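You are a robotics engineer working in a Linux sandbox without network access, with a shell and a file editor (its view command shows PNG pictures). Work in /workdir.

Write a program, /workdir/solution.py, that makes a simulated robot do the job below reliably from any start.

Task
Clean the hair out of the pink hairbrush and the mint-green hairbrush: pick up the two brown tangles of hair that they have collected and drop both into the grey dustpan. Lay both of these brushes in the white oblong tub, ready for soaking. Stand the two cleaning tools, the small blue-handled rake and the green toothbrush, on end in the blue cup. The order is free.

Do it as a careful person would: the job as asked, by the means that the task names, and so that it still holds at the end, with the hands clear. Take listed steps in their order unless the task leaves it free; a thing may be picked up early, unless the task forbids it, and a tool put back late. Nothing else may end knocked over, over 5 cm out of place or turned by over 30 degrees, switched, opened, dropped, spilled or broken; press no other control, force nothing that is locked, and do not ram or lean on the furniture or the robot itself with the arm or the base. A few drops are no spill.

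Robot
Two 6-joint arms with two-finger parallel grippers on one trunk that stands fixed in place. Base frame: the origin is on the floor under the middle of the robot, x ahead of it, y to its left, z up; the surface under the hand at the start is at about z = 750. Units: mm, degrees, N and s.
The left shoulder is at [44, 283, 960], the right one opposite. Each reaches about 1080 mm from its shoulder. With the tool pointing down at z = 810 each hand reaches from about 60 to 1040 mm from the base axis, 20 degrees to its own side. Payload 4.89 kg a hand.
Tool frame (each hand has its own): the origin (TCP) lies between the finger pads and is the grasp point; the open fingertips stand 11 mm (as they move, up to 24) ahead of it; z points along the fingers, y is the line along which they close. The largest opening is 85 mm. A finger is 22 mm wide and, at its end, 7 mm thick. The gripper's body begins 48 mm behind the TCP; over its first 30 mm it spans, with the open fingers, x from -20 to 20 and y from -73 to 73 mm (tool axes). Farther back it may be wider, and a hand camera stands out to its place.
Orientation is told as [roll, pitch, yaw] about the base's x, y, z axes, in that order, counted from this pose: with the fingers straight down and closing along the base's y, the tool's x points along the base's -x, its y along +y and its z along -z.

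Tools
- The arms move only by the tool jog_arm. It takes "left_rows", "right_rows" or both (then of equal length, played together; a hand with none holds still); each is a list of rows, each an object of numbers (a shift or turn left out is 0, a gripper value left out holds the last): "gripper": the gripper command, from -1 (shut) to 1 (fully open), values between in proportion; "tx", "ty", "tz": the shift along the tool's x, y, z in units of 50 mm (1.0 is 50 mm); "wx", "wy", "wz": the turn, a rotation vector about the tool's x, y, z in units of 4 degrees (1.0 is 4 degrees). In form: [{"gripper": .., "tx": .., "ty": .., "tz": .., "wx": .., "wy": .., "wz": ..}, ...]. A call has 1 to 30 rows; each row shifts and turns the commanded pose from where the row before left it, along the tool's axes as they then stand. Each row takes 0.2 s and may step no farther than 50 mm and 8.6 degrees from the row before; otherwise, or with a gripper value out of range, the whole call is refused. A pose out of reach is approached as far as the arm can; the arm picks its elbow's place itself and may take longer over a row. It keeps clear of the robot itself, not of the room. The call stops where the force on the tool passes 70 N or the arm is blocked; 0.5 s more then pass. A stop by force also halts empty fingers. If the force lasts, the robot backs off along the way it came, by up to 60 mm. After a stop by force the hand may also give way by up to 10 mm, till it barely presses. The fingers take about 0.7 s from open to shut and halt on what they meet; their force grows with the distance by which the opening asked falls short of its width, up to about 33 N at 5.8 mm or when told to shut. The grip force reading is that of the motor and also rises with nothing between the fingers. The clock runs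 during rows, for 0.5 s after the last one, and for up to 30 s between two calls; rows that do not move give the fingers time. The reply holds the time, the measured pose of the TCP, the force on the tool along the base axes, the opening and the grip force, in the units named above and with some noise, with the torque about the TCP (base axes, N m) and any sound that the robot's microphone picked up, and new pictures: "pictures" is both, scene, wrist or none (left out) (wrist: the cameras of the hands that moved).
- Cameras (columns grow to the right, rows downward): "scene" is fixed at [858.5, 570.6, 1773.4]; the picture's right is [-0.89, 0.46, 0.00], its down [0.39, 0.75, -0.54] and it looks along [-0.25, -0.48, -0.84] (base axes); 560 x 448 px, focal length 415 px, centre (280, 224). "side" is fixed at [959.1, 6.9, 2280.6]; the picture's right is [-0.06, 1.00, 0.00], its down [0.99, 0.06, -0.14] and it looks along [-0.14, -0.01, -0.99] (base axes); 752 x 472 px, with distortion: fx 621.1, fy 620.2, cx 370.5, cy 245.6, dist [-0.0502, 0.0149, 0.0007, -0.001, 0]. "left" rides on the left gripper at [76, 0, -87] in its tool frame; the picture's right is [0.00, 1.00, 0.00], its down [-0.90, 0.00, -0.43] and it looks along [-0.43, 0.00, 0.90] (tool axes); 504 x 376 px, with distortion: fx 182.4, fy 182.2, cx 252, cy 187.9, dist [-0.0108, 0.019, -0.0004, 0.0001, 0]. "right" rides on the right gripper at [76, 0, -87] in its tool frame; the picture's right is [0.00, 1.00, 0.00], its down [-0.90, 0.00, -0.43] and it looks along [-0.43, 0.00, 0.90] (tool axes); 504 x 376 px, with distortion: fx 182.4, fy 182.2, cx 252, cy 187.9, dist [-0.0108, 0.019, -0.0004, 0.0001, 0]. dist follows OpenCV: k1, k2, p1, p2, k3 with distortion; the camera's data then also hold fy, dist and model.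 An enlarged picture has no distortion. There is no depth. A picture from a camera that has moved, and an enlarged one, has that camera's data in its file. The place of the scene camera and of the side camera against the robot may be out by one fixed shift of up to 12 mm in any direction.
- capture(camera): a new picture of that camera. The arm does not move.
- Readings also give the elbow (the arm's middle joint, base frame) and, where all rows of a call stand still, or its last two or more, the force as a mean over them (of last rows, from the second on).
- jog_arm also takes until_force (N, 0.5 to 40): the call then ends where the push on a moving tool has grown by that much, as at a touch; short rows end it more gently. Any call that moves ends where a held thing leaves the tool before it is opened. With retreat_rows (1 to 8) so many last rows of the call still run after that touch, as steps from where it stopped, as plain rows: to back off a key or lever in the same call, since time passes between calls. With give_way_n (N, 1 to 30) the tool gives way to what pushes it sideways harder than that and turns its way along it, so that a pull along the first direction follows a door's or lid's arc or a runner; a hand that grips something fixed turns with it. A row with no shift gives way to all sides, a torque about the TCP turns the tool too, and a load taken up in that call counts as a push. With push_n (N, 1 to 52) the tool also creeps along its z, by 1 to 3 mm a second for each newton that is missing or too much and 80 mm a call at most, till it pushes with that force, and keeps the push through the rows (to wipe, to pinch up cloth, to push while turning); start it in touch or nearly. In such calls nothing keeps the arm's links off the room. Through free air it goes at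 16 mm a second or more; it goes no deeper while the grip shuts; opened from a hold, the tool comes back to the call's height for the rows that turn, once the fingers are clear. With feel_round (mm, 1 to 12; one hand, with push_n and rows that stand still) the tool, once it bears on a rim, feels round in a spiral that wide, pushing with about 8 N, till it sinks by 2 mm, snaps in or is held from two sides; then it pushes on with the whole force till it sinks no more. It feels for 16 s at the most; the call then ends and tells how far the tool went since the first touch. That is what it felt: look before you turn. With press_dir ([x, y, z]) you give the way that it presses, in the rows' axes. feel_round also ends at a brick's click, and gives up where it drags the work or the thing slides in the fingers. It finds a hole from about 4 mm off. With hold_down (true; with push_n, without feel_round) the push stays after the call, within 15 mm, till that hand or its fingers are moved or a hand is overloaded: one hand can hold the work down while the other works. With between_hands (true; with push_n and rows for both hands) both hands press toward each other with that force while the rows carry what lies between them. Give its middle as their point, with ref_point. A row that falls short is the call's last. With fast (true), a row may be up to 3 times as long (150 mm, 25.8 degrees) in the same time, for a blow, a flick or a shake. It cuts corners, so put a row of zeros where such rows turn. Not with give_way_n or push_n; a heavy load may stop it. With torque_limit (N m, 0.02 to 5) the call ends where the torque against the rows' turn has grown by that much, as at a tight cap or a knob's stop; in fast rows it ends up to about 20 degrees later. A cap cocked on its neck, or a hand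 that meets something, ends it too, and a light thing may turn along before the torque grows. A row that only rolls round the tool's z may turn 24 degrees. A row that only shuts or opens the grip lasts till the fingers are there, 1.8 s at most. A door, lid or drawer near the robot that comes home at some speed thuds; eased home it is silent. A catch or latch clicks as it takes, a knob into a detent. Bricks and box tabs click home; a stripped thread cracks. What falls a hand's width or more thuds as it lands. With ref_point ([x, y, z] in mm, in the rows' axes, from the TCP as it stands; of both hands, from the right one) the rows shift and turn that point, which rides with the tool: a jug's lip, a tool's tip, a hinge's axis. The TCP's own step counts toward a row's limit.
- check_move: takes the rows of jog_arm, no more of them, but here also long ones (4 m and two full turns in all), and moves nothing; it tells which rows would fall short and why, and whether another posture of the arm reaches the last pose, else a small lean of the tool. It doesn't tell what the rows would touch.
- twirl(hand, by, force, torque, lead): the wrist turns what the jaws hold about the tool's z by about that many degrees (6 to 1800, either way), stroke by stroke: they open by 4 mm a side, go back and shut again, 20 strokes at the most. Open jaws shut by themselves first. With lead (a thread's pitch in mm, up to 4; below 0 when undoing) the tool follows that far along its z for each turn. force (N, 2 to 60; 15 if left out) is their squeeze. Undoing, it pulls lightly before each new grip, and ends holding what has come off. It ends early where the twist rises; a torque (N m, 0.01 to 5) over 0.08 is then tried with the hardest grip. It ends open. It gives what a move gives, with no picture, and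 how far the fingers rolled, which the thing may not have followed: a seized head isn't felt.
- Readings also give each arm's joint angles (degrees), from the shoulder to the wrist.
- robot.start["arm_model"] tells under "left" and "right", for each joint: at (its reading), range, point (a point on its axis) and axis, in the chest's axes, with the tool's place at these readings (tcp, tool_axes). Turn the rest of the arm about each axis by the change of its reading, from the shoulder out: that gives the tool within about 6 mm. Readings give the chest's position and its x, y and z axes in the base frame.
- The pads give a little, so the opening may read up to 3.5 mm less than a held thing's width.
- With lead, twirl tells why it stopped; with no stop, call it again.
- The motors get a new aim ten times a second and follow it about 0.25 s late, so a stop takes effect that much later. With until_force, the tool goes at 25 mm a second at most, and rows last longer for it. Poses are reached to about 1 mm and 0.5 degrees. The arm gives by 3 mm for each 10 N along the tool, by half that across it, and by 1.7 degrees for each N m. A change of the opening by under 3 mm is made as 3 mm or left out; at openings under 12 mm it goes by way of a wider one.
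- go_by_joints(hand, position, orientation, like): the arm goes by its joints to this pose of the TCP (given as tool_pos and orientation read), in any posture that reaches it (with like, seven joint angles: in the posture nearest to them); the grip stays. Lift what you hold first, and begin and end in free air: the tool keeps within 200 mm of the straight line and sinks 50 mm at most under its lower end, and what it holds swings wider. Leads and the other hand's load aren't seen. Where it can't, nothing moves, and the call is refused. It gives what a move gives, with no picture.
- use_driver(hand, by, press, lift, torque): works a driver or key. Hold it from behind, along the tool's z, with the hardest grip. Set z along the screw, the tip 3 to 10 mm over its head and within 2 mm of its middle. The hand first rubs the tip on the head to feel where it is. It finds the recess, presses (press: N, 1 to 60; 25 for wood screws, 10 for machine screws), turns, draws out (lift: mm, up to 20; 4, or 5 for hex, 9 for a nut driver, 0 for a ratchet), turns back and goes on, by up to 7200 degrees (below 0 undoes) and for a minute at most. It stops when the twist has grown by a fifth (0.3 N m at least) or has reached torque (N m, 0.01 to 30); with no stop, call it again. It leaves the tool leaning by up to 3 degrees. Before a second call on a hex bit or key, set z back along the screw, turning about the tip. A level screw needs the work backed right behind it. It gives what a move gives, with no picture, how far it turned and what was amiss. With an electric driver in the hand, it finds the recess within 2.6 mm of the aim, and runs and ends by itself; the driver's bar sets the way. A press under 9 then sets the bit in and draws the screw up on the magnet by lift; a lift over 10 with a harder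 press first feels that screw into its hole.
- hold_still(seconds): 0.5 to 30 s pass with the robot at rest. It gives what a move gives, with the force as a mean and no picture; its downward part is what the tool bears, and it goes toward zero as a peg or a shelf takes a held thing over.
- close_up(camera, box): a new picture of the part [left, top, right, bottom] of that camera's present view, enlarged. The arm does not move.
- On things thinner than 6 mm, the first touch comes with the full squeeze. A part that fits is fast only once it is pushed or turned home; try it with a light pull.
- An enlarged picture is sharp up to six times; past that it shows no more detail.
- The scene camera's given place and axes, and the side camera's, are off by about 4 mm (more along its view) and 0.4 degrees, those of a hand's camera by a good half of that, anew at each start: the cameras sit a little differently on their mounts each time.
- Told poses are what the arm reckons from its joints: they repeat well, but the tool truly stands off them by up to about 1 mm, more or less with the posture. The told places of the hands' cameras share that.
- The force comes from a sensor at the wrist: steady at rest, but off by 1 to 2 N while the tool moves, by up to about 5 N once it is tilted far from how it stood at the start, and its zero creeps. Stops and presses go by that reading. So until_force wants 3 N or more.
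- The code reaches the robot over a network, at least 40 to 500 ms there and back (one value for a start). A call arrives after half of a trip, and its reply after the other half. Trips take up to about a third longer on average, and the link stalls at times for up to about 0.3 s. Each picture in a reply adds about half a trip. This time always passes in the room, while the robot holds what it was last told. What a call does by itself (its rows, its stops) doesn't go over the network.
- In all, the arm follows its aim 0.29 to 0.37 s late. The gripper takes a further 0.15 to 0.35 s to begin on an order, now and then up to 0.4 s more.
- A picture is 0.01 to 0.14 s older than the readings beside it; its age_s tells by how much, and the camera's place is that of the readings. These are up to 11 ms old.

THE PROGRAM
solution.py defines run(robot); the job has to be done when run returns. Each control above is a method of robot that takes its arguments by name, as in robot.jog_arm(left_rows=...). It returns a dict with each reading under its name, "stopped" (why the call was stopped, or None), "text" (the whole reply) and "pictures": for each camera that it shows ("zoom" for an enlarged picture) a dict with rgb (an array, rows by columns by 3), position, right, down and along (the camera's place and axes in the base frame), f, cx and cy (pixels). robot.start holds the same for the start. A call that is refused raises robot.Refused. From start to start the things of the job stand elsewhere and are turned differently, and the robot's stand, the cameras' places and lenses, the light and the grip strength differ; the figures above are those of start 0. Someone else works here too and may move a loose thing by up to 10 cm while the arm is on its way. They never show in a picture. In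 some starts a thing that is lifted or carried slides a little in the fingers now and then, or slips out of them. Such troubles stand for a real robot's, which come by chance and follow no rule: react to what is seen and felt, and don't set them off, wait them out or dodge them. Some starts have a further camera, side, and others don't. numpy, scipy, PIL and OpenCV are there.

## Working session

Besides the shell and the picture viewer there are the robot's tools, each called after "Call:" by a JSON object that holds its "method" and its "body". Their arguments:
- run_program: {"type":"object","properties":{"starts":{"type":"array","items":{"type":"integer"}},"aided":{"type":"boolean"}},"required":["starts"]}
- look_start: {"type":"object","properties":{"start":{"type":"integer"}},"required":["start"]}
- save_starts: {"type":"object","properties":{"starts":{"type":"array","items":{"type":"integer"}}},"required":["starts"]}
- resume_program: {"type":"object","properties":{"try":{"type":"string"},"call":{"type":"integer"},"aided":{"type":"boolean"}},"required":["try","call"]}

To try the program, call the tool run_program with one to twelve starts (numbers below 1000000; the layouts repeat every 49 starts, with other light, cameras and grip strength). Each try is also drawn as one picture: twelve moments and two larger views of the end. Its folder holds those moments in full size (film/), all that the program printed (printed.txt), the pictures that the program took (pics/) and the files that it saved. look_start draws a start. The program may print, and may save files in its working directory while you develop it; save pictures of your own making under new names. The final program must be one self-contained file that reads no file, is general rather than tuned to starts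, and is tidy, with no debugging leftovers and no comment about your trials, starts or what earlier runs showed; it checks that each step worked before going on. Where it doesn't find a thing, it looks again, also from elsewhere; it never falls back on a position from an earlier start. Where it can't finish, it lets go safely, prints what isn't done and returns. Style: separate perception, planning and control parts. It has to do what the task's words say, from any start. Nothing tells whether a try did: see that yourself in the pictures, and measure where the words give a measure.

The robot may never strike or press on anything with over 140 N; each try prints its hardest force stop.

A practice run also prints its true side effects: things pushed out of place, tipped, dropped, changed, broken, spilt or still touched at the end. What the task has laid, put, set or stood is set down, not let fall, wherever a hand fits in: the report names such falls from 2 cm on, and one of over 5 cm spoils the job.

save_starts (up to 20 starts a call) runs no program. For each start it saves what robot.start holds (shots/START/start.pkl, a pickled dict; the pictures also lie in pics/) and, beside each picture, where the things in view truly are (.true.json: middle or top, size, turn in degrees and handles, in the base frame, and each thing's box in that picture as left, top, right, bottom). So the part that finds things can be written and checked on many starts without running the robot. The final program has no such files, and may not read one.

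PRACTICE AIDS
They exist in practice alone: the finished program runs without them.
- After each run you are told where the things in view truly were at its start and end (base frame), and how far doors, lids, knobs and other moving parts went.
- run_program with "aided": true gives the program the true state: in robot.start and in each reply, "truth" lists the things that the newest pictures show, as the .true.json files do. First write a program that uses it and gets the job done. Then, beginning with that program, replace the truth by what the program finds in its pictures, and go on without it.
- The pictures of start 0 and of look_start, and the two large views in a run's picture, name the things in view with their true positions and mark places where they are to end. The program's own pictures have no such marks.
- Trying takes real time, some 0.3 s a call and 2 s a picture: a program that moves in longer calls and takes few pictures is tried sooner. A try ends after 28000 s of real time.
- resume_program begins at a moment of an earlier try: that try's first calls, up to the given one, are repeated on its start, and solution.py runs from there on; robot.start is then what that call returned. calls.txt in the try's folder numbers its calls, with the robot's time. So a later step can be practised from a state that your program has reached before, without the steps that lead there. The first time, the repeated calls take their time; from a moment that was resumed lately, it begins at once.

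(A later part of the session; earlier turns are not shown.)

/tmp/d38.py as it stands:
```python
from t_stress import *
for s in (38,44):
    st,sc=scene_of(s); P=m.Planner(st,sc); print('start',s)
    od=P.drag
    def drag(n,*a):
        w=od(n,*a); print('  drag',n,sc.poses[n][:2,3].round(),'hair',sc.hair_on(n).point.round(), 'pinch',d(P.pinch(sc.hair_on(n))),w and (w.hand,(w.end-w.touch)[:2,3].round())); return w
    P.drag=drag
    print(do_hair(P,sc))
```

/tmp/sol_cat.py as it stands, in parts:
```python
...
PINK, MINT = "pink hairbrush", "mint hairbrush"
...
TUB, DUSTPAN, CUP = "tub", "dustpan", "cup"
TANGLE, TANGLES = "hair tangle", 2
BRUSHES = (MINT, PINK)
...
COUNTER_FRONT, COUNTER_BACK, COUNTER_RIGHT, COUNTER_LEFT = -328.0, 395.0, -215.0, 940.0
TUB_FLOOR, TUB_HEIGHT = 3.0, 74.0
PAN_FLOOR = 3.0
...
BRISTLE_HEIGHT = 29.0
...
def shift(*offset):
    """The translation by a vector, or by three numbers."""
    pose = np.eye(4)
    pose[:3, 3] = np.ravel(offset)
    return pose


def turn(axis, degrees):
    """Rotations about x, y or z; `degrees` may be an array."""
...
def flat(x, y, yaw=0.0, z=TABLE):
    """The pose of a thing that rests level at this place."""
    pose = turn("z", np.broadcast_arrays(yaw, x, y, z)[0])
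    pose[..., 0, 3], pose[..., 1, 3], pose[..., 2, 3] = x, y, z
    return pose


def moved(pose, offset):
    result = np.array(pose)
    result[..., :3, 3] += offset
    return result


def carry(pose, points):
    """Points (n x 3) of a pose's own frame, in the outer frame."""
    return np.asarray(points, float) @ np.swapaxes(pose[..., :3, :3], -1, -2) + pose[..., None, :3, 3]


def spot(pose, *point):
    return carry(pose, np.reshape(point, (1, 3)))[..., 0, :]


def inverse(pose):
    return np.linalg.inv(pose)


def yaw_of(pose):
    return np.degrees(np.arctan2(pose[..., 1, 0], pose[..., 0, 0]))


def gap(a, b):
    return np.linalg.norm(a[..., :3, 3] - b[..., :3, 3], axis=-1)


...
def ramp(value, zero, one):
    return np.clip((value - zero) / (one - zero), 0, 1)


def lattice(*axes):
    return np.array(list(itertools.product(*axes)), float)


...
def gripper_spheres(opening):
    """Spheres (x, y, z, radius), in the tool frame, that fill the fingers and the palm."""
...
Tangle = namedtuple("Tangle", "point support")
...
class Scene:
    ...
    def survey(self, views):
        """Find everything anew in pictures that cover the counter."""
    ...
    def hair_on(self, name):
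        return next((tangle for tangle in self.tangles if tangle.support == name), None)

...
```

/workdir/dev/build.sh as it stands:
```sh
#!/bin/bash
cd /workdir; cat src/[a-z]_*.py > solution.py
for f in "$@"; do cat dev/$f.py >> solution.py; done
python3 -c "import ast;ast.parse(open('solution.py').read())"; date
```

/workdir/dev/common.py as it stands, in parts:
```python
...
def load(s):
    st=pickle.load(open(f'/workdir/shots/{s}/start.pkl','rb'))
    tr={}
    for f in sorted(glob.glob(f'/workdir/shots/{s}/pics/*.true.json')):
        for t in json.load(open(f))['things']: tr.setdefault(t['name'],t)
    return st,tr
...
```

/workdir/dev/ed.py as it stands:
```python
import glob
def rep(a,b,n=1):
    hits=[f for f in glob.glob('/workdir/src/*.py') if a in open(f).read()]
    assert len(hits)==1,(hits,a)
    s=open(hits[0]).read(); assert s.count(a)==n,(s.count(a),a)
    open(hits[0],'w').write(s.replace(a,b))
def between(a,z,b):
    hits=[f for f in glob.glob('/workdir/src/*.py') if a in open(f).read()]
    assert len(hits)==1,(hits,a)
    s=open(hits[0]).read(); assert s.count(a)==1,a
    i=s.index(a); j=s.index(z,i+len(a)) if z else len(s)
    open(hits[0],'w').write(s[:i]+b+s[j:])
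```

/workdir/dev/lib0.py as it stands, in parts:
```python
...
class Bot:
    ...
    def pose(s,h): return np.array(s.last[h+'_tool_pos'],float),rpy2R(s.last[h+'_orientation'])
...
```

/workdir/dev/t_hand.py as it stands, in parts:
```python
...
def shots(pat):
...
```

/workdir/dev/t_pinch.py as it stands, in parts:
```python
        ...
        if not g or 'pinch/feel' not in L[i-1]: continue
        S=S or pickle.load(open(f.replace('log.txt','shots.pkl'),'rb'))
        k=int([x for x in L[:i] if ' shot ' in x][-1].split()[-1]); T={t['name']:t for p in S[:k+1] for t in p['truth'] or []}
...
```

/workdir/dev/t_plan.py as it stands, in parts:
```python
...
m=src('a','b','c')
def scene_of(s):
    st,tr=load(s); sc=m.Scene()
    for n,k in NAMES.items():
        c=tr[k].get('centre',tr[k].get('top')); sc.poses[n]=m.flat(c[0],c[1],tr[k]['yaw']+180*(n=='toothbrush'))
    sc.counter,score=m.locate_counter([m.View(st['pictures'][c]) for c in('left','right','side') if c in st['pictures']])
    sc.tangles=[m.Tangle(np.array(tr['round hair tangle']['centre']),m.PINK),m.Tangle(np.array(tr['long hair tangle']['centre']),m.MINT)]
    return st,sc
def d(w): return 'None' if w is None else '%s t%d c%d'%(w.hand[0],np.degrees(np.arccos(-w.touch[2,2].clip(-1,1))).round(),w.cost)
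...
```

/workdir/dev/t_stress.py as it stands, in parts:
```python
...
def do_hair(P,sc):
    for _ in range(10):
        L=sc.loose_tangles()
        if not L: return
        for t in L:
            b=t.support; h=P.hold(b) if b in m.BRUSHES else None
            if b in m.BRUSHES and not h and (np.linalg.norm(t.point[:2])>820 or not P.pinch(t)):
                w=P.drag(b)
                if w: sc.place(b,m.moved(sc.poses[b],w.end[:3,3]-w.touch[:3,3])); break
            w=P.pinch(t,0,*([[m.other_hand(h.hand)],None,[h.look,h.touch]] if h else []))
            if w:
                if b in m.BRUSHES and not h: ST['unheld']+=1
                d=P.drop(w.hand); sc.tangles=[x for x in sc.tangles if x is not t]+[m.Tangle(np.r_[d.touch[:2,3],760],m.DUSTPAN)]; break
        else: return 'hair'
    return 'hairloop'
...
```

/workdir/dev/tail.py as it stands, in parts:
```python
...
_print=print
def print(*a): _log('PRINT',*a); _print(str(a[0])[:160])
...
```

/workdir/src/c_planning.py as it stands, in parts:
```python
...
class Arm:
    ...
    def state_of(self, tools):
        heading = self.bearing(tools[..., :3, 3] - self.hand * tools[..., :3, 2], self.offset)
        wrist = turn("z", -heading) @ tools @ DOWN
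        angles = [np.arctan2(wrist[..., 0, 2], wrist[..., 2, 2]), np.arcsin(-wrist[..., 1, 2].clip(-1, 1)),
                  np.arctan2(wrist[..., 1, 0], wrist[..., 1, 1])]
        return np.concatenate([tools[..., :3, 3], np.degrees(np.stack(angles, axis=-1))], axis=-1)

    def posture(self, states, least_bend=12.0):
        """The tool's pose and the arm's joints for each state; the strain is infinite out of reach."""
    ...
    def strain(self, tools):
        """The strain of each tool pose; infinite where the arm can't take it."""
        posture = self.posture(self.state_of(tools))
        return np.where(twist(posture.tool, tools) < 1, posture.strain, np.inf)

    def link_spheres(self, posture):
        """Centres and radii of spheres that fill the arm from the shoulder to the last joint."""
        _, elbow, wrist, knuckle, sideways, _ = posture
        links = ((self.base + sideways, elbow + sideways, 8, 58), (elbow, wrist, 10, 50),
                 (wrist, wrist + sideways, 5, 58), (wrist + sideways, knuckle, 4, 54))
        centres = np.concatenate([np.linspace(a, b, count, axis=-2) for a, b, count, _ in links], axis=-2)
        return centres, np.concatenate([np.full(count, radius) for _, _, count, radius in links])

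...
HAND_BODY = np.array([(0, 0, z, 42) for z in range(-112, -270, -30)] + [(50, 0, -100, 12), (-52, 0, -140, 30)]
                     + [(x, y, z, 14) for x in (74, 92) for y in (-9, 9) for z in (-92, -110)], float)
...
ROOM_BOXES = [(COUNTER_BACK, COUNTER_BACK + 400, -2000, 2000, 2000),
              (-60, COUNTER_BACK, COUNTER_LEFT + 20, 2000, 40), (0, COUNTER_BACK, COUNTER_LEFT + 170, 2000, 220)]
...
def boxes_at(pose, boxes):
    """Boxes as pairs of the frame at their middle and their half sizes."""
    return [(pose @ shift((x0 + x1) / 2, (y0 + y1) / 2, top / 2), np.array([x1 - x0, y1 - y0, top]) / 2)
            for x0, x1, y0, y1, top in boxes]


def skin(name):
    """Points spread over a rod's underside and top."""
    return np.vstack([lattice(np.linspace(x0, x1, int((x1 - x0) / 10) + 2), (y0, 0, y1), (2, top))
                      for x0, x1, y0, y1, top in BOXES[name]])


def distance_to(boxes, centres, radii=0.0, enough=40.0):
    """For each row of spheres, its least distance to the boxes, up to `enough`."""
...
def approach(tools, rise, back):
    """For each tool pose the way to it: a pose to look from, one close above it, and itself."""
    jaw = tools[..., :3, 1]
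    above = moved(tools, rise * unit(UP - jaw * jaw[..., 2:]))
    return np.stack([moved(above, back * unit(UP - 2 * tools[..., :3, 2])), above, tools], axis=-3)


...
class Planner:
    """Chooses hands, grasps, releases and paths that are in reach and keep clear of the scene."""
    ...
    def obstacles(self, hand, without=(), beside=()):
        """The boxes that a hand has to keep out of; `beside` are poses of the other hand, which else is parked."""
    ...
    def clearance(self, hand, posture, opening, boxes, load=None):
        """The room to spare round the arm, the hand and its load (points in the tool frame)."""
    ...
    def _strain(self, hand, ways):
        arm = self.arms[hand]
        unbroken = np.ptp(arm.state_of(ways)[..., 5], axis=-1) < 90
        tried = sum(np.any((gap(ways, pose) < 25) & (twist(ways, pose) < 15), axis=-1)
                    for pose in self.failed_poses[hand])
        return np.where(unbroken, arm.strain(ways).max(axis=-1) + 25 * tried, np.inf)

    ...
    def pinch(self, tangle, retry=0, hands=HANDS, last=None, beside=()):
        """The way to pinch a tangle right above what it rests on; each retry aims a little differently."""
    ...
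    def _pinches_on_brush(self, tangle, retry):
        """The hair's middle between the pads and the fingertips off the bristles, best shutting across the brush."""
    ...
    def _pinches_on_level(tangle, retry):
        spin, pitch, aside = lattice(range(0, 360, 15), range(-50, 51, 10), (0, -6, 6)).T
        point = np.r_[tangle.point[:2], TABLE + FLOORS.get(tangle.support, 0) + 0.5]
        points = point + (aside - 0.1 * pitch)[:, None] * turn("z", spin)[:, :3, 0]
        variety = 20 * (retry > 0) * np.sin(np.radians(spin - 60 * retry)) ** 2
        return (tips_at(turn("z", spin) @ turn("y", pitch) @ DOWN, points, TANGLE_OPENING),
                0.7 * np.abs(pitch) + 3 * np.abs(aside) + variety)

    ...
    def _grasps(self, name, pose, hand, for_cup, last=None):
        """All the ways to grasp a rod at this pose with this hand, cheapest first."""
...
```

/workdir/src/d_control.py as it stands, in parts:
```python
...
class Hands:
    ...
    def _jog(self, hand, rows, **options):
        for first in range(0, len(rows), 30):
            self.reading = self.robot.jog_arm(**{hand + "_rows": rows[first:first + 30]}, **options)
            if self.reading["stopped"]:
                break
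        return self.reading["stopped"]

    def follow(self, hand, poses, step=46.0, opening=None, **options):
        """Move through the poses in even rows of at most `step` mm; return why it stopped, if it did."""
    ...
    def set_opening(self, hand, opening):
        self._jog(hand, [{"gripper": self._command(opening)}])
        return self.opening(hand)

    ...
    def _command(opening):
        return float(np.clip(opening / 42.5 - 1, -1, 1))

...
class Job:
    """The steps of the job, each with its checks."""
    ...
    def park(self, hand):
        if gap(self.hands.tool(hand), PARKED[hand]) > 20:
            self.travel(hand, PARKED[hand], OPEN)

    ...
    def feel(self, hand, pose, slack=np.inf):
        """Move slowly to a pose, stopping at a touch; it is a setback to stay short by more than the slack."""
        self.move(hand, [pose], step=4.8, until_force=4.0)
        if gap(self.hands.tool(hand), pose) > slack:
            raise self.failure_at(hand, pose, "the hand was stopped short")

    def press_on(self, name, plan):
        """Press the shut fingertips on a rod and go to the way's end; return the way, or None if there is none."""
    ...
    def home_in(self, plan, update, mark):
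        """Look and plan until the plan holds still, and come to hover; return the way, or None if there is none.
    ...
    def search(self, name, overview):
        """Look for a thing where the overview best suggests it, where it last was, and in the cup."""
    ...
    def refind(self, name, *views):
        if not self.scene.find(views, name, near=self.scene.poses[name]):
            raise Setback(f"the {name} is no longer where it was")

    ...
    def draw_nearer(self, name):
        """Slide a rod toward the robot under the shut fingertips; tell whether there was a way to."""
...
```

```bash
cd /workdir && for r in 012_start2 013_start0 013_start1; do echo == $r; grep -B9 "came up with" runs/$r/log.txt | grep -E "TRUTH|jog . 1 pinch|PRINT" | cut -c1-140; done; python3 - <<'E'
import glob,re
from collections import Counter
C=Counter()
for f in sorted(glob.glob('/workdir/runs/0[1-3]*/log.txt')):
    L=open(f).read().split('\n'); held=False
    for i,l in enumerate(L):
        if re.search(r'jog . 3 press_on ',l): held=True
        if 'stop_holding' in l: held=False
        g=re.search(r'jog . 1 pinch \[[-\d.]+, [-\d.]+, ([\d.]+)\].* w ([\d.]+)',l)
        if g and float(g[2])<40:
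            z=float(g[1]); nxt=L[i+1:i+9]
            which=[re.search(r'TRUTH (round|long)',x) for x in nxt]; which=[w[1] for w in which if w][:1]
            br=[re.search(r'TRUTH (pink|mint) hairbrush \(\[[-\d.]+, [-\d.]+, ([\d.]+)',x) for x in nxt]; br=[(b[1],float(b[2])>770) for b in br if b][:1]
            pr=[x.split('PRINT')[1][13:45] for x in nxt if 'PRINT' in x][:1]
            C[('old' if int(f.split('/')[3][:3])<20 else 'new','level' if z<785 else 'held' if held else 'unheld',*which,*br,*pr)]+=1
for k in sorted(C,key=str): print(k,C[k])
E
```

```text
== 012_start2
  38.3   78       TRUTH long hair tangle ([806.0, -53.0, 889.0], None, None)
  38.3   78       TRUTH mint hairbrush ([836.0, -46.0, 764.0], 168.0, 0)
  40.1   87       TRUTH long hair tangle ([806.0, -52.0, 834.0], None, None)
  43.5  109 #21 jog r 1 pinch [811.6, -56.6, 800.3] [0, 0, 148] w 54.4 F [-0.4, 0.5, 0.1] 
  45.1  109 PRINT hair tangle: the brush came up with the hair
== 013_start0
  33.3  104       TRUTH long hair tangle ([879.0, -44.0, 886.0], None, None)
  33.3  104       TRUTH mint hairbrush ([846.0, -13.0, 856.0], -44.0, 3)
  36.0  125       TRUTH long hair tangle ([846.0, -82.0, 889.0], None, None)
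  36.0  125       TRUTH mint hairbrush ([811.0, -52.0, 859.0], -45.0, 13)
  36.0  125 PRINT hair tangle: the brush came up with the hair
== 013_start1
  35.5   77       TRUTH long hair tangle ([896.0, 6.0, 885.0], None, None)
  35.5   77       TRUTH mint hairbrush ([856.0, -9.0, 856.0], 19.0, 9)
  38.0   87       TRUTH long hair tangle ([911.0, -42.0, 886.0], None, None)
  38.0   87       TRUTH mint hairbrush ([871.0, -57.0, 857.0], 18.0, 11)
  38.0   88 PRINT hair tangle: the brush came up with the hair
('new', 'held', 'long') 131
('new', 'held', 'long', ' it stayed behind') 1
('new', 'held', 'long', ('mint', False)) 2
('new', 'held', 'round') 79
('new', 'held', 'round', ' it stayed behind') 1
('new', 'held', 'round', ' the fingers met more than hair') 3
('new', 'held', 'round', ('pink', False)) 30
('new', 'held', 'round', ('pink', False), ' the fingers met more than hair') 1
('new', 'level', 'long') 1
('new', 'level', 'round') 20
('new', 'level', 'round', ' it stayed behind') 1
('new', 'level', 'round', ('pink', False)) 3
('new', 'unheld', 'long') 1
('new', 'unheld', 'round') 1
('new', 'unheld', 'round', ('pink', False)) 2
('old', 'held', ' it stayed behind') 2
('old', 'held', ' the fingers met more than hair') 1
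('old', 'held', 'long') 13
('old', 'held', 'long', ('mint', False)) 9
('old', 'held', 'long', ('mint', False), ' it stayed behind') 2
('old', 'held', 'round') 15
('old', 'held', 'round', ' it stayed behind') 2
('old', 'held', 'round', ('pink', False), ' it stayed behind') 1
('old', 'level', 'long') 4
('old', 'level', 'long', ' there is no hair in the fingers') 1
('old', 'level', 'round') 8
('old', 'level', 'round', ' it stayed behind') 1
('old', 'level', 'round', ('pink', False)) 2
('old', 'unheld', 'long') 1
('old', 'unheld', 'long', ' the fingers met more than hair') 2
('old', 'unheld', 'long', ('mint', False)) 11
('old', 'unheld', 'long', ('mint', False), ' it stayed behind') 4
('old', 'unheld', 'long', ('mint', False), ' the fingers met more than hair') 2
('old', 'unheld', 'long', ('mint', False), ' there is no hair in the fingers') 3
('old', 'unheld', 'long', ('mint', True)) 2
('old', 'unheld', 'round') 5
('old', 'unheld', 'round', ('pink', False)) 6
('old', 'unheld', 'round', ('pink', False), ' stopped in row 3 (right hand): ') 1
('old', 'unheld', 'round', ('pink', True)) 1
```

```bash
cd /workdir/dev && python3 - <<'E'
from ed import rep
rep('''COUNTER_FRONT, COUNTER_BACK, COUNTER_RIGHT, COUNTER_LEFT = -328.0, 395.0, -215.0, 940.0
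''','''COUNTER_FRONT, COUNTER_BACK, COUNTER_RIGHT, COUNTER_LEFT = -328.0, 395.0, -215.0, 940.0
WALL = COUNTER_BACK + 12
''')
rep('''ROOM_BOXES = [(COUNTER_BACK, COUNTER_BACK + 400, -2000, 2000, 2000),''','''ROOM_BOXES = [(WALL, WALL + 400, -2000, 2000, 2000),''')
rep('''CUP_BERTH = "the room that a tool in the cup may lean into"
''','''CUP_BERTH = "the room that a tool in the cup may lean into"
WALL_GAP = "the room between the counter's back edge and the wall"
''')
rep('''            boxes += boxes_at(scene.counter, ROOM_BOXES)
''','''            boxes += boxes_at(scene.counter, ROOM_BOXES)
            if WALL_GAP not in without:
                boxes += boxes_at(scene.counter, [(COUNTER_BACK, WALL + 400, -2000, 2000, 2000)])
''')
rep('''        if tangle.support in BRUSHES:
            tools, costs = self._pinches_on_brush(tangle, retry)
            without = (TANGLE, tangle.support)
        else:
            tools, costs = self._pinches_on_level(tangle, retry)
            without = (TANGLE,)
''','''        without = (TANGLE, tangle.support) if tangle.support in BRUSHES else (TANGLE,)
        at_wall = spot(inverse(self.scene.counter), tangle.point)[0] > WALL - 30 and not clings(tangle)
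        if at_wall:
            without += (WALL_GAP,)
        pinches = self._pinches_on_brush if tangle.support in BRUSHES and not at_wall else self._pinches_on_level
        tools, costs = pinches(tangle, retry)
''')
rep('''FLOORS = {TUB: TUB_FLOOR, DUSTPAN: PAN_FLOOR}''','''FLOORS = {TUB: TUB_FLOOR, DUSTPAN: PAN_FLOOR, PINK: BRISTLE_HEIGHT - 3}''')
rep('''        spin, pitch, aside = lattice(range(0, 360, 15), range(-50, 51, 10), (0, -6, 6)).T
''','''        """The fingertips' lowest corner just above what the hair lies on, however far the hand has to lean."""
        spin, pitch, aside = lattice(range(0, 360, 15), range(-55, 56, 11), (0, -3, 3, -6, 6)).T
''')
rep('''    def sidestep(self, way):''','''    def is_better_nearer(self, tangle):
        """Whether a brush that no hand can hold down is to be drawn nearer before its tangle is pinched."""
        way = self.drag(tangle.support) if clings(tangle) else None
        gain = remoteness(tangle.point) - remoteness(tangle.point + pull_of(way)) if way else 0
        return gain > 20 or not self.pinch(tangle)

    def sidestep(self, way):''')
rep('''        remoteness = np.maximum(np.linalg.norm(pose[:2, 3] + pulls[:, :2], axis=1) - 650, 0)
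        costs = 15 * ramp(room[-1], 70, 5) + 10 * ramp(room.min(axis=0), 20, 3) + 0.2 * remoteness + 0.02 * length
''','''        costs = (15 * ramp(room[-1], 70, 5) + 10 * ramp(room.min(axis=0), 20, 3)
                 + 0.2 * remoteness(pose[:3, 3] + pulls) + 0.02 * length)
''')
rep('''def is_propped(pose):''','''def clings(tangle):
    """Hair is wound round the mint brush and may lift it; anywhere else it lies loose."""
    return tangle.support == MINT


def remoteness(points):
    """How far the points lie beyond easy reach."""
    return np.maximum(np.linalg.norm(points[..., :2], axis=-1) - 650, 0)


def pull_of(way):
    return way.end[:3, 3] - way.touch[:3, 3]


def is_propped(pose):''')
rep('''            pull = way.end[:3, 3] - way.touch[:3, 3]
''','''            pull = pull_of(way)
''')
rep('''moved(before, way.end[:3, 3] - way.touch[:3, 3])''','''moved(before, pull_of(way))''')
rep('''            awkward = np.linalg.norm(tangle.point[:2]) > 820 or not self.planner.pinch(tangle)
            if not self.holding and awkward and self.draw_nearer(brush):
''','''            if not self.holding and self.planner.is_better_nearer(tangle) and self.draw_nearer(brush):
''')
E
sed -i 's/(np.linalg.norm(t.point\[:2\])>820 or not P.pinch(t))/P.is_better_nearer(t)/; s/ST\[.unheld.\]+=1/ST["unheld "+b]+=1/' t_stress.py
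(OMP_NUM_THREADS=1 python3 t_plan.py h $(seq 0 23) > /tmp/p1.txt & OMP_NUM_THREADS=1 python3 t_plan.py h $(seq 24 46) > /tmp/p2.txt; wait); cat /tmp/p1.txt /tmp/p2.txt | grep None; PYTHONPATH=.:$PYTHONPATH python3 /tmp/d38.py; python3 lint.py
```

```text
1 pink 1080 -340 None DRAG r t20 c87 | mint  894    8 l t15 c19 hold r t50 c65 4s
3 pink 1070 -189 None DRAG r t35 c119 | mint 1054  152 None DRAG l t25 c64 1s
6 pink  777 -176 r t0 c5 hold l t35 c26 | mint  976  204 l t12 c24 hold None 3s
8 pink 1106  -97 None DRAG r t20 c62 | mint 1062  121 None DRAG l t30 c100 1s
9 pink  919 -112 r t10 c8 hold l t45 c39 | mint 1044  138 None DRAG l t30 c68 1s
11 pink  959 -140 r t23 c44 hold None | mint  823  -42 r t0 c7 hold l t40 c28 3s
13 pink  794 -132 r t0 c6 hold l t50 c104 | mint  966   21 l t20 c33 hold None 3s
14 pink  992 -120 r t20 c29 hold None | mint  925  102 r t23 c53 hold l t40 c80 1s
23 pink  755  -81 l t0 c6 hold r t30 c32 | mint  906  150 l t5 c13 hold None 1s
25 pink  948 -227 r t6 c16 hold None | mint  977   88 l t20 c19 hold None 1s
26 pink  977 -126 r t20 c27 hold None | mint  929   62 r t20 c29 hold l t40 c98 1s
27 pink  950  -90 r t20 c22 hold None | mint  911  128 l t10 c17 hold r t40 c38 4s
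30 pink  817 -464 r t0 c2 hold l t30 c19 | mint  860  -95 r t5 c6 hold None 7s
31 pink  863 -221 r t0 c1 hold l t20 c12 | mint 1017   -6 None DRAG r t30 c87 0s
32 pink  972 -124 r t20 c16 hold l t55 c58 | mint  863  -18 l t10 c15 hold None 4s
33 pink 1039   80 None DRAG r t30 c84 | mint  830   -3 r t0 c7 hold l t45 c44 3s
34 pink  901 -124 r t5 c6 hold l t30 c22 | mint  946   93 l t15 c19 hold None 2s
36 pink 1067 -140 None DRAG r t40 c115 | mint  916   49 l t15 c17 hold r t55 c81 1s
38 pink 1068 -189 None DRAG r t15 c71 | mint  811  -23 r t5 c7 hold l t40 c31 1s
39 pink  901 -215 r t0 c10 hold None | mint 1008  -56 r t23 c49 hold None 0s
40 pink 1000 -125 r t20 c35 hold None | mint  835   80 l t5 c9 hold r t40 c37 3s
43 pink  947 -229 r t6 c17 hold l t25 c28 | mint  958   49 l t20 c21 hold None 5s
44 pink 1097  -57 None DRAG r t15 c79 | mint  973   57 l t20 c22 hold None 2s
45 pink 1056   36 None DRAG r t30 c81 | mint  788  152 l t0 c10 hold r t40 c74 4s
46 pink 1134  -65 None DRAG r t20 c78 | mint  830  178 l t0 c11 hold r t40 c46 3s
start 38
  drag pink hairbrush [1014. -265.] hair [1068. -189.  781.] pinch None ('right', array([-113.,  -65.]))
None
start 44
  drag pink hairbrush [1030. -121.] hair [1097.  -57.  781.] pinch None ('right', array([-113.,  -65.]))
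  drag mint hairbrush [952.  79.] hair [973.  57. 794.] pinch l t20 c22 ('left', array([-130.,    0.]))
  drag mint hairbrush [952.  79.] hair [973.  57. 794.] pinch l t20 c22 ('left', array([-130.,    0.]))
None
unused []
unknown set()
unused in update {'goal'}
long [] lines 1921
```

```bash
cd /workdir/dev && cat > /tmp/d46.py <<'E'
from t_plan import *
st,sc=scene_of(46); P=m.Planner(st,sc); sc.counter=m.flat(743,-286,0)
G=m.lattice(range(0, 360, 15), range(-55, 56, 11), (0, -3, 3, -6, 6))
print(P.arms['right'].ranges, P.arms['right'].hand,P.arms['right'].link,P.arms['right'].upper,P.arms['right'].fore)
for t in (sc.tangles[0],m.Tangle(np.array([1131,-42,756.]),None)):
    if t.support is None: del sc.poses[m.PINK]
    tools,costs=P._pinches_on_level(t,0); ways=m.approach(tools,40,55)
    print(t,d(P.pinch(t)))
    for h in m.HANDS:
        arm=P.arms[h]; s=P._strain(h,ways); ok=np.isfinite(s)&(G[:,2]==0)
        boxes=P.obstacles(h,(m.TANGLE,m.PINK,m.WALL_GAP)); f=m.gripper_spheres(54)
        for i in np.where(ok|(G[:,2]==0)&(G[:,0]%180==0)&(tools[:,0,2]>0.6))[0]:
            T=tools[i:i+1]; po=arm.posture(arm.state_of(T)); c,r=arm.link_spheres(po)
            print(h,G[i],'strain',arm.strain(ways[i]).round(),'state',arm.state_of(T)[0,3:].round(),'wrist d',np.linalg.norm(po.wrist[0]-arm.base).round(),'fing',m.distance_to(boxes,m.carry(T,f[:,:3]),f[:,3]+3).round(1),'body',m.distance_to(boxes,m.carry(T,m.HAND_BODY[:,:3]),m.HAND_BODY[:,3]+8).round(1),'links',m.distance_to(boxes,c,r+10).round(),'all',P.clearance(h,po,54,boxes).round(1))
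E
PYTHONPATH=.:$PYTHONPATH python3 /tmp/d46.py
```

```text
[[-166.  166.]
 [ -91.  108.]
 [   4.   -4.]
 [   6.  160.]
 [ -62.  269.]
 [-166.  166.]
 [-171.  171.]] 242.10034 99.99820000000004 424.9789960025037 392.0267655841139
Tangle(point=array([1134.,  -65.,  780.]), support='pink hairbrush') None
left [  0. -55.   0.] strain [inf inf inf] state [-53.  17.  13.] wrist d 930.0 fing [-0.2] body [40.] links [26.] all [-7.]
left [  0. -44.   0.] strain [inf inf inf] state [-42.  14.  15.] wrist d 942.0 fing [-2.7] body [40.] links [40.] all [-2.7]
left [180.  44.   0.] strain [inf inf inf] state [ -42.   14. -165.] wrist d 942.0 fing [-2.7] body [-3.5] links [40.] all [-3.5]
left [180.  55.   0.] strain [inf inf inf] state [ -53.   17. -167.] wrist d 930.0 fing [-0.2] body [24.8] links [26.] all [-0.2]
right [  0. -55.   0.] strain [inf inf inf] state [-54. -11.  -8.] wrist d 875.0 fing [-0.2] body [40.] links [-40.] all [-39.6]
right [  0. -44.   0.] strain [inf inf inf] state [-43.  -9. -10.] wrist d 888.0 fing [-2.7] body [40.] links [5.] all [-2.7]
right [180.  44.   0.] strain [inf inf inf] state [-43.  -9. 170.] wrist d 888.0 fing [-2.7] body [-3.5] links [5.] all [-3.5]
right [180.  55.   0.] strain [inf inf inf] state [-54. -11. 172.] wrist d 875.0 fing [-0.2] body [24.8] links [-40.] all [-39.6]
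Tangle(point=array([1131.,  -42.,  756.]), support=None) None
left [  0. -55.   0.] strain [inf inf inf] state [-53.  16.  12.] wrist d 920.0 fing [2.8] body [40.] links [0.] all [-33.]
left [  0. -44.   0.] strain [inf inf inf] state [-42.  13.  14.] wrist d 930.0 fing [0.3] body [40.] links [40.] all [-6.]
left [180.  44.   0.] strain [inf inf inf] state [ -42.   13. -166.] wrist d 930.0 fing [0.3] body [-0.5] links [40.] all [-0.5]
left [180.  55.   0.] strain [inf inf inf] state [ -53.   16. -168.] wrist d 920.0 fing [2.8] body [27.8] links [0.] all [0.2]
right [  0. -55.   0.] strain [inf inf inf] state [-54. -13.  -9.] wrist d 885.0 fing [2.8] body [40.] links [-53.] all [-53.1]
right [  0. -44.   0.] strain [inf inf inf] state [-43. -10. -11.] wrist d 896.0 fing [0.3] body [40.] links [-15.] all [-14.6]
right [180.  44.   0.] strain [inf inf inf] state [-43. -10. 169.] wrist d 896.0 fing [0.3] body [-0.5] links [-15.] all [-14.6]
right [180.  55.   0.] strain [inf inf inf] state [-54. -13. 171.] wrist d 885.0 fing [2.8] body [27.8] links [-53.] all [-53.1]
```

```bash
cd /workdir/dev && cat > /tmp/off.py <<'E'
from t_plan import *
import re
for s in (0,3,8,38,44,45,46):
    st,tr=load(s); b,t='pink hairbrush','round hair tangle'
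    c=tr[b]['centre']; T=m.inverse(m.flat(c[0],c[1],tr[b]['yaw']))
    print(s,m.spot(T,np.array(tr[t]['centre'])).round(),m.carry(T,tr[t]['corners']).round().astype(int).tolist(),tr[t]['top_z'])
n=0
for f in sorted(glob.glob('/workdir/runs/0[23]*/shots.pkl')):
    if int(f.split('/')[3][:3])<25: continue
    if 'draw_nearer' not in open(f.replace('shots.pkl','log.txt')).read(): continue
    S=pickle.load(open(f,'rb')); prev=None; cur={}
    for p in S:
        for t in p['truth'] or []: cur[t['name']]=t
        if b not in cur or 'round hair tangle' not in cur: continue
        c=cur[b]['centre']; P=m.flat(c[0],c[1],cur[b]['yaw']); h=np.array(cur['round hair tangle']['centre'])
        if p['tag']=='draw_nearer' and m.gap(P,prev[0])>8 and prev[1][2]>775:
            I=m.inverse(prev[0])
            print(f.split('/')[3],'pull',(I@P)[:2,3].round(),'yaw',m.yaw_of(I@P).round(),'press',m.spot(I@prev[2],0,0,24)[:2].round(),'tilt',np.degrees(np.arccos(-prev[2][2,2])).round(),'hair',m.spot(I,prev[1]).round(),'->',m.spot(m.inverse(P),h).round(),'SHED at %s'%m.spot(I,h).round() if h[2]<770 else '')
        prev=(P,h,p['tool'])
E
PYTHONPATH=.:$PYTHONPATH python3 /tmp/off.py
```

```text
0 [93.  1. 31.] [[109, 3, 29], [91, 18, 28], [74, 7, 33], [89, -19, 28]] 787.0
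3 [92.  3. 31.] [[92, 19, 28], [74, 8, 33], [89, -18, 28], [109, 3, 29]] 787.0
8 [92.  2. 31.] [[109, 3, 30], [91, 18, 28], [73, 8, 33], [89, -19, 28]] 787.0
38 [93.  3. 31.] [[90, -18, 28], [110, 4, 30], [92, 18, 28], [74, 8, 33]] 787.0
44 [93.  3. 31.] [[109, 4, 29], [91, 19, 28], [74, 9, 33], [89, -17, 28]] 787.0
45 [92.  0. 31.] [[88, -19, 28], [109, 2, 29], [92, 17, 28], [73, 7, 33]] 787.0
46 [102.   3.  30.] [[118, 2, 27], [103, 19, 26], [84, 13, 33], [94, -16, 28]] 787.0
025_start204 pull [-115.   59.] yaw -0.0 press [-40.   1.] tilt 20.0 hair [92.  2. 31.] -> [93.  2. 31.] 
026_start259 pull [ 91. -88.] yaw 0.0 press [47. -0.] tilt 30.0 hair [92.  2. 31.] -> [119. -26.   5.] SHED at [ 210. -113.    5.]
026_start271 pull [114.  61.] yaw -0.0 press [-29.  -7.] tilt 36.0 hair [92.  1. 31.] -> [ 70. -52.   5.] SHED at [184.   8.   5.]
027_start259 pull [ 90. -86.] yaw 0.0 press [49. -1.] tilt 30.0 hair [92.  2. 31.] -> [ 68. -37.   5.] SHED at [ 158. -123.    5.]
027_start302 pull [-115.   58.] yaw -0.0 press [-39.   1.] tilt 20.0 hair [92.  2. 31.] -> [93.  2. 31.] 
027_start319 pull [102.  75.] yaw -1.0 press [-53.  -9.] tilt 20.0 hair [93.  1. 31.] -> [129.   2.   5.] SHED at [231.  74.   5.]
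028_start344 pull [-122.  -39.] yaw 0.0 press [-52.   2.] tilt 20.0 hair [93.  1. 31.] -> [93.  1. 31.] 
028_start369 pull [113.  60.] yaw -0.0 press [-29.  -5.] tilt 35.0 hair [92.  1. 31.] -> [92.  1. 31.] 
028_start370 pull [36. 58.] yaw 0.0 press [-48.  -4.] tilt 5.0 hair [92.  2. 31.] -> [127.   5.   5.] SHED at [163.  63.   5.]
029_start425 pull [-129.   19.] yaw -0.0 press [-43. -10.] tilt 30.0 hair [92.  1. 31.] -> [93.  1. 31.] 
029_start425 pull [-129.   20.] yaw -0.0 press [-42.  -3.] tilt 10.0 hair [93.  1. 31.] -> [93.  1. 31.] 
029_start425 pull [-44.  -4.] yaw -1.0 press [-50.  -1.] tilt 1.0 hair [93.  1. 31.] -> [93.  2. 31.] 
029_start425 pull [-16.  41.] yaw 1.0 press [-50.  -2.] tilt 0.0 hair [93.  2. 31.] -> [129.  -1.   5.] SHED at [112.  42.   5.]
030_start424 pull [-67.  11.] yaw -0.0 press [-50.  -1.] tilt 0.0 hair [93.  2. 31.] -> [92.  2. 31.] 
030_start449 pull [-115.   59.] yaw -0.0 press [-39.   1.] tilt 20.0 hair [92.  2. 31.] -> [92.  2. 31.] 
030_start449 pull [-89.  44.] yaw -0.0 press [-49.  -1.] tilt 0.0 hair [92.  2. 31.] -> [93.  2. 31.] 
034_start38 pull [-119.   51.] yaw -0.0 press [-39.  -8.] tilt 15.0 hair [93.  3. 31.] -> [92.  2. 31.] 
034_start38 pull [-68.   9.] yaw -0.0 press [-50.  -1.] tilt 0.0 hair [92.  2. 31.] -> [92.  2. 31.] 
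034_start38 pull [-42. -16.] yaw -0.0 press [-51.  -0.] tilt 0.0 hair [92.  2. 31.] -> [92.  2. 31.] 
034_start38 pull [35. 25.] yaw -0.0 press [-50.  -1.] tilt 0.0 hair [92.  2. 31.] -> [92.  2. 31.] 
034_start38 pull [-36. -27.] yaw -0.0 press [-51.   0.] tilt 0.0 hair [92.  2. 31.] -> [146.  22.   5.] SHED at [110.  -5.   5.]
034_start39 pull [98. 17.] yaw 0.0 press [-62.  -0.] tilt 25.0 hair [93.  2. 31.] -> [93.  1. 31.] 
034_start44 pull [-129.   -5.] yaw -0.0 press [-79.  -2.] tilt 15.0 hair [93.  3. 31.] -> [93.  3. 31.] 
034_start44 pull [-98.  -4.] yaw -0.0 press [-49.  -1.] tilt 0.0 hair [93.  3. 31.] -> [93.  2. 31.] 
034_start44 pull [-37. -25.] yaw -0.0 press [-49.  -2.] tilt 0.0 hair [93.  2. 31.] -> [93.  2. 31.] 
034_start44 pull [30. 32.] yaw -0.0 press [-49.  -1.] tilt 0.0 hair [93.  2. 31.] -> [127.   5.   5.] SHED at [157.  37.   5.]
034_start46 pull [-98.  82.] yaw 0.0 press [-71.  -2.] tilt 20.0 hair [102.   3.  30.] -> [207. -57.   5.] SHED at [109.  25.   5.]
```

```bash
cd /workdir/dev && python3 - <<'E'
from ed import rep
rep('''WALL = COUNTER_BACK + 12
''','')
rep('''ROOM_BOXES = [(WALL, WALL + 400, -2000, 2000, 2000),''','''ROOM_BOXES = [(COUNTER_BACK, COUNTER_BACK + 400, -2000, 2000, 2000),''')
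rep('''WALL_GAP = "the room between the counter's back edge and the wall"
''','')
rep('''            if WALL_GAP not in without:
                boxes += boxes_at(scene.counter, [(COUNTER_BACK, WALL + 400, -2000, 2000, 2000)])
''','')
rep('''        without = (TANGLE, tangle.support) if tangle.support in BRUSHES else (TANGLE,)
        at_wall = spot(inverse(self.scene.counter), tangle.point)[0] > WALL - 30 and not clings(tangle)
        if at_wall:
            without += (WALL_GAP,)
        pinches = self._pinches_on_brush if tangle.support in BRUSHES and not at_wall else self._pinches_on_level
        tools, costs = pinches(tangle, retry)
''','''        if tangle.support in BRUSHES:
            tools, costs = self._pinches_on_brush(tangle, retry)
            without = (TANGLE, tangle.support)
        else:
            tools, costs = self._pinches_on_level(tangle, retry)
            without = (TANGLE,)
''')
rep(''', PINK: BRISTLE_HEIGHT - 3}''','}')
rep('''        """The fingertips' lowest corner just above what the hair lies on, however far the hand has to lean."""
        spin, pitch, aside = lattice(range(0, 360, 15), range(-55, 56, 11), (0, -3, 3, -6, 6)).T
''','''        spin, pitch, aside = lattice(range(0, 360, 15), range(-50, 51, 10), (0, -6, 6)).T
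''')
rep('''        pulls = turn("z", heading)[:, :3, 0] * length[:, None]
        points = carry(pose, skin(name))''','''        pulls = turn("z", yaw_of(pose) + heading)[:, :3, 0] * length[:, None]
        points = carry(pose, skin(name))''')
rep('''        return [(pulls[i], costs[i]) for i in np.argsort(costs) if usable[i]]''','''        # Loose hair stays on best when its brush is drawn handle first.
        if self.scene.hair_on(name) and not clings(self.scene.hair_on(name)):
            costs = costs + 30 * ramp(np.abs(heading - 180), 0, 45)
        return [(pulls[i], costs[i]) for i in np.argsort(costs) if usable[i]]''')
E
cat > x1.py <<'E'

def _short_run(s):
    s.survey()
    t=s.scene.hair_on(PINK)
    s.draw_nearer(PINK)
    s.park('right'); s.hands.robot.capture(camera='scene')
    return []
Job.run=_short_run
E
diff ../bak/v030/c_planning.py ../src/c_planning.py; cd .. && dev/build.sh tail x1
```

```text
344a345,350
>     def is_better_nearer(self, tangle):
>         """Whether a brush that no hand can hold down is to be drawn nearer before its tangle is pinched."""
>         way = self.drag(tangle.support) if clings(tangle) else None
>         gain = remoteness(tangle.point) - remoteness(tangle.point + pull_of(way)) if way else 0
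>         return gain > 20 or not self.pinch(tangle)
> 
573c579
<         """Level pulls along which a rod meets nothing, cheapest first."""
---
>         """Level pulls along which a rod leaves whatever it touches and meets nothing, cheapest first."""
576c582
<         pulls = turn("z", heading)[:, :3, 0] * length[:, None]
---
>         pulls = turn("z", yaw_of(pose) + heading)[:, :3, 0] * length[:, None]
578,582c584,592
<         stages = [points + share * pulls[:, None] for share in np.linspace(0.125, 1, 8)]
<         room = np.array([distance_to(boxes, stage, enough=70.0) for stage in stages])
<         usable = (room.min(axis=0) > 3) & (self.scene.inset(stages[-1]).min(axis=1) > 15)
<         remoteness = np.maximum(np.linalg.norm(pose[:2, 3] + pulls[:, :2], axis=1) - 650, 0)
<         costs = 15 * ramp(room[-1], 70, 5) + 10 * ramp(room.min(axis=0), 20, 3) + 0.2 * remoteness + 0.02 * length
---
>         stages = [points + share * pulls[:, None] for share in np.linspace(0, 1, 9)]
>         rooms = np.array([distance_to(boxes, stage, enough=70.0) for stage in stages])
>         before, room = rooms[:-1], rooms[1:]
>         usable = np.all(room > np.minimum(before + 3, 3), axis=0) & (self.scene.inset(stages[-1]).min(axis=1) > 15)
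>         costs = (15 * ramp(room[-1], 70, 5) + 10 * ramp(room.min(axis=0), 20, 3)
>                  + 0.2 * remoteness(pose[:3, 3] + pulls) + 0.02 * length)
>         # Loose hair stays on best when its brush is drawn handle first.
>         if self.scene.hair_on(name) and not clings(self.scene.hair_on(name)):
>             costs = costs + 30 * ramp(np.abs(heading - 180), 0, 45)
592a603,616
> 
> 
> def clings(tangle):
>     """Hair is wound round the mint brush and may lift it; anywhere else it lies loose."""
>     return tangle.support == MINT
> 
> 
> def remoteness(points):
>     """How far the points lie beyond easy reach."""
>     return np.maximum(np.linalg.norm(points[..., :2], axis=-1) - 650, 0)
> 
> 
> def pull_of(way):
>     return way.end[:3, 3] - way.touch[:3, 3]
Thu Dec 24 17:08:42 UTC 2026
```

Call:
{"method": "run_program", "body": {"starts": [46,95,144,193], "aided": true}}

```text
start 46: the program ran to its end; ended at 48 s after 21 calls; force stops 0; side effects: none; picture: runs/035_start46/film.png
truly, at the start (base frame, mm): round hair tangle middle [1134.0, -65.0, 780.0]; dustpan middle [583.0, -1.0, 782.0], turned -85.0 degrees; long hair tangle middle [830.0, 178.0, 794.0]; pink hairbrush middle [1043.0, -111.0, 764.0], turned 25.0 degrees; soaking tub top [703.0, 473.0, 753.0], turned 11.0 degrees; mint hairbrush middle [846.0, 150.0, 764.0], turned 130.0 degrees; brush-cleaning rake middle [480.0, 386.0, 757.0], turned -161.0 degrees; plastic cup middle [778.0, -267.0, 800.0], turned 100.0 degrees; old toothbrush middle [519.0, 235.0, 758.0], turned 7.0 degrees; soaking tub middle [703.0, 473.0, 787.0], turned 11.0 degrees
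truly, at the end (base frame, mm): round hair tangle middle [1131.0, -43.0, 755.0]; dustpan middle [583.0, -1.0, 782.0], turned -85.0 degrees; long hair tangle middle [830.0, 178.0, 794.0]; pink hairbrush middle [951.0, -151.0, 764.0], turned 25.0 degrees; soaking tub top [703.0, 473.0, 753.0], turned 11.0 degrees; mint hairbrush middle [846.0, 150.0, 764.0], turned 130.0 degrees; brush-cleaning rake middle [480.0, 386.0, 757.0], turned -161.0 degrees; plastic cup middle [778.0, -267.0, 800.0], turned 100.0 degrees; old toothbrush middle [519.0, 235.0, 758.0], turned 7.0 degrees
The job is done.

start 95: the program ran to its end; ended at 54 s after 21 calls; force stops 0; side effects: none; picture: runs/035_start95/film.png
truly, at the start (base frame, mm): round hair tangle middle [1134.0, -65.0, 780.0]; dustpan middle [583.0, -1.0, 782.0], turned -85.0 degrees; long hair tangle middle [830.0, 177.0, 794.0]; pink hairbrush middle [1043.0, -111.0, 764.0], turned 25.0 degrees; soaking tub top [703.0, 473.0, 753.0], turned 11.0 degrees; mint hairbrush middle [846.0, 150.0, 764.0], turned 130.0 degrees; brush-cleaning rake middle [480.0, 386.0, 757.0], turned -161.0 degrees; plastic cup middle [778.0, -267.0, 800.0], turned 100.0 degrees; old toothbrush middle [519.0, 235.0, 758.0], turned 7.0 degrees; soaking tub middle [703.0, 473.0, 787.0], turned 11.0 degrees
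truly, at the end (base frame, mm): round hair tangle middle [1127.0, -40.0, 755.0]; dustpan middle [583.0, -1.0, 782.0], turned -85.0 degrees; long hair tangle middle [830.0, 177.0, 794.0]; pink hairbrush middle [952.0, -151.0, 764.0], turned 25.0 degrees; soaking tub top [703.0, 473.0, 753.0], turned 11.0 degrees; mint hairbrush middle [846.0, 150.0, 764.0], turned 130.0 degrees; brush-cleaning rake middle [480.0, 386.0, 757.0], turned -161.0 degrees; plastic cup middle [778.0, -267.0, 800.0], turned 100.0 degrees; old toothbrush middle [519.0, 235.0, 758.0], turned 7.0 degrees
truly, parts that move: top right table drawer slides from 0 (shut) to 344 (open) mm: 0 at the start, 0 to 0 on the way, 0 at the end
The job is done.

start 144: the program ran to its end; ended at 51 s after 21 calls; force stops 0; side effects: none; picture: runs/035_start144/film.png
truly, at the start (base frame, mm): round hair tangle middle [1134.0, -65.0, 780.0]; dustpan middle [583.0, -1.0, 782.0], turned -85.0 degrees; long hair tangle middle [830.0, 178.0, 794.0]; pink hairbrush middle [1043.0, -111.0, 764.0], turned 25.0 degrees; soaking tub top [703.0, 473.0, 753.0], turned 11.0 degrees; mint hairbrush middle [846.0, 149.0, 764.0], turned 130.0 degrees; brush-cleaning rake middle [480.0, 386.0, 757.0], turned -161.0 degrees; plastic cup middle [778.0, -267.0, 800.0], turned 100.0 degrees; old toothbrush middle [519.0, 235.0, 758.0], turned 7.0 degrees; soaking tub middle [703.0, 473.0, 787.0], turned 11.0 degrees
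truly, at the end (base frame, mm): round hair tangle middle [1130.0, -45.0, 755.0]; dustpan middle [583.0, -1.0, 782.0], turned -85.0 degrees; long hair tangle middle [830.0, 178.0, 794.0]; pink hairbrush middle [952.0, -151.0, 764.0], turned 25.0 degrees; soaking tub top [703.0, 473.0, 753.0], turned 11.0 degrees; mint hairbrush middle [846.0, 149.0, 764.0], turned 130.0 degrees; brush-cleaning rake middle [480.0, 386.0, 757.0], turned -161.0 degrees; plastic cup middle [778.0, -267.0, 800.0], turned 100.0 degrees; old toothbrush middle [519.0, 235.0, 758.0], turned 7.0 degrees
The job is done.

start 193: the program ran to its end; ended at 52 s after 21 calls; force stops 0; side effects: none; picture: runs/035_start193/film.png
truly, at the start (base frame, mm): round hair tangle middle [1134.0, -65.0, 780.0]; dustpan middle [583.0, -1.0, 782.0], turned -85.0 degrees; long hair tangle middle [830.0, 177.0, 794.0]; pink hairbrush middle [1043.0, -111.0, 764.0], turned 25.0 degrees; soaking tub top [703.0, 473.0, 753.0], turned 11.0 degrees; mint hairbrush middle [846.0, 150.0, 764.0], turned 130.0 degrees; brush-cleaning rake middle [480.0, 386.0, 757.0], turned -161.0 degrees; plastic cup middle [778.0, -267.0, 800.0], turned 100.0 degrees; old toothbrush middle [519.0, 235.0, 758.0], turned 7.0 degrees
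truly, at the end (base frame, mm): round hair tangle middle [1130.0, -46.0, 755.0]; dustpan middle [583.0, -1.0, 782.0], turned -85.0 degrees; long hair tangle middle [830.0, 177.0, 794.0]; pink hairbrush middle [953.0, -150.0, 764.0], turned 25.0 degrees; soaking tub top [703.0, 473.0, 753.0], turned 11.0 degrees; mint hairbrush middle [846.0, 150.0, 764.0], turned 130.0 degrees; brush-cleaning rake middle [480.0, 386.0, 757.0], turned -161.0 degrees; plastic cup middle [778.0, -267.0, 800.0], turned 100.0 degrees; old toothbrush middle [519.0, 235.0, 758.0], turned 7.0 degrees
truly, parts that move: top right table drawer slides from 0 (shut) to 344 (open) mm: 0 at the start, 0 to 0 on the way, 0 at the end
The job is done.
```

```bash
cd /workdir/dev && python3 - <<'E'
import json
K={round(json.load(open(f'../runs/035_start{s}/pics/000_scene.json'))['position'][1]):i for i,s in enumerate((46,95,144,193))}
print(K)
open('xk.py','w').write('\n_K=%r\n'%K+'''
def _variant(s): return _K[min(_K,key=lambda k:abs(k-s.hands.robot.start['pictures']['scene']['position'][1]))]
def _tell(s,tag):
    s.hands.robot.capture(camera='scene'); b=_T[PINK]; t=_T['round hair tangle']; I=inverse(flat(*b['centre'][:2],b['yaw']))
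    _print(tag,'brush',np.int_(b['centre']).tolist(),b['yaw'],b['tilt'],'hair',np.int_(t['centre']).tolist(),spot(I,np.array(t['centre'])).round().astype(int).tolist(),sorted((int(x),int(z)) for x,y,z in carry(I,t['corners']))[::3])
''')
E
cat > x1.py <<'E'

def _short_run(s):
    s.survey(); v=_variant(s); H=s.hands
    if v==0:
        def plan(name,last):
            w=s.planner.drag(name,last); return w._replace(end=w.touch)
        way=s.press_on(PINK,plan); _tell(s,'pressed'); ax=s.scene.poses[PINK][:3,0]
        for d in (2,2,2,3,5,10):
            tool=H.tool(way.hand); H.follow(way.hand,[moved(tool,-d*ax)],step=1,push_n=6,press_dir=(-tool[2,:3]).tolist(),hold_down=True); _tell(s,'pull %d'%d)
    else:
        def plan(last): return s.planner._grasps(PINK,s.scene.poses[PINK],'right',False,last)[0]
        way=s.home_in(plan,lambda h,view:s.refind(PINK,view),lambda view:True); h=way.hand; P=s.scene.poses[PINK]
        _print('grasp',spot(inverse(P)@way.touch,0,0,24).round(),way.opening)
        s.feel(h,way.touch,6); _tell(s,'down')
        H._jog(h,[{'gripper':H._command(o)} for o in np.arange(way.opening-10,way.opening-34,-3)]); H.set_opening(h,0); _tell(s,'shut')
        T=H.tool(h); piv=P@shift(-112,0,0)
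        def pitched(a): return piv@turn('y',-a)@inverse(piv)@T
        if v==1:
            for a in (1,2,4,8,15): H.follow(h,[pitched(a)],step=1); _tell(s,'pitch %d'%a)
        elif v==2:
            H.follow(h,[pitched(15)]); _tell(s,'quick pitch')
        else:
            for d in (5,10,20,40): H.follow(h,[moved(T,(0,-d,0))],step=2); _tell(s,'along wall %d'%d)
        H.follow(h,[moved(H.tool(h),-60*P[:3,0])],step=5); _tell(s,'away')
    return []
Job.run=_short_run
E
cd .. && dev/build.sh tail xk x1
```

```text
{980: 0, -606: 1, 897: 2, 976: 3}
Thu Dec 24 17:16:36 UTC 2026
```

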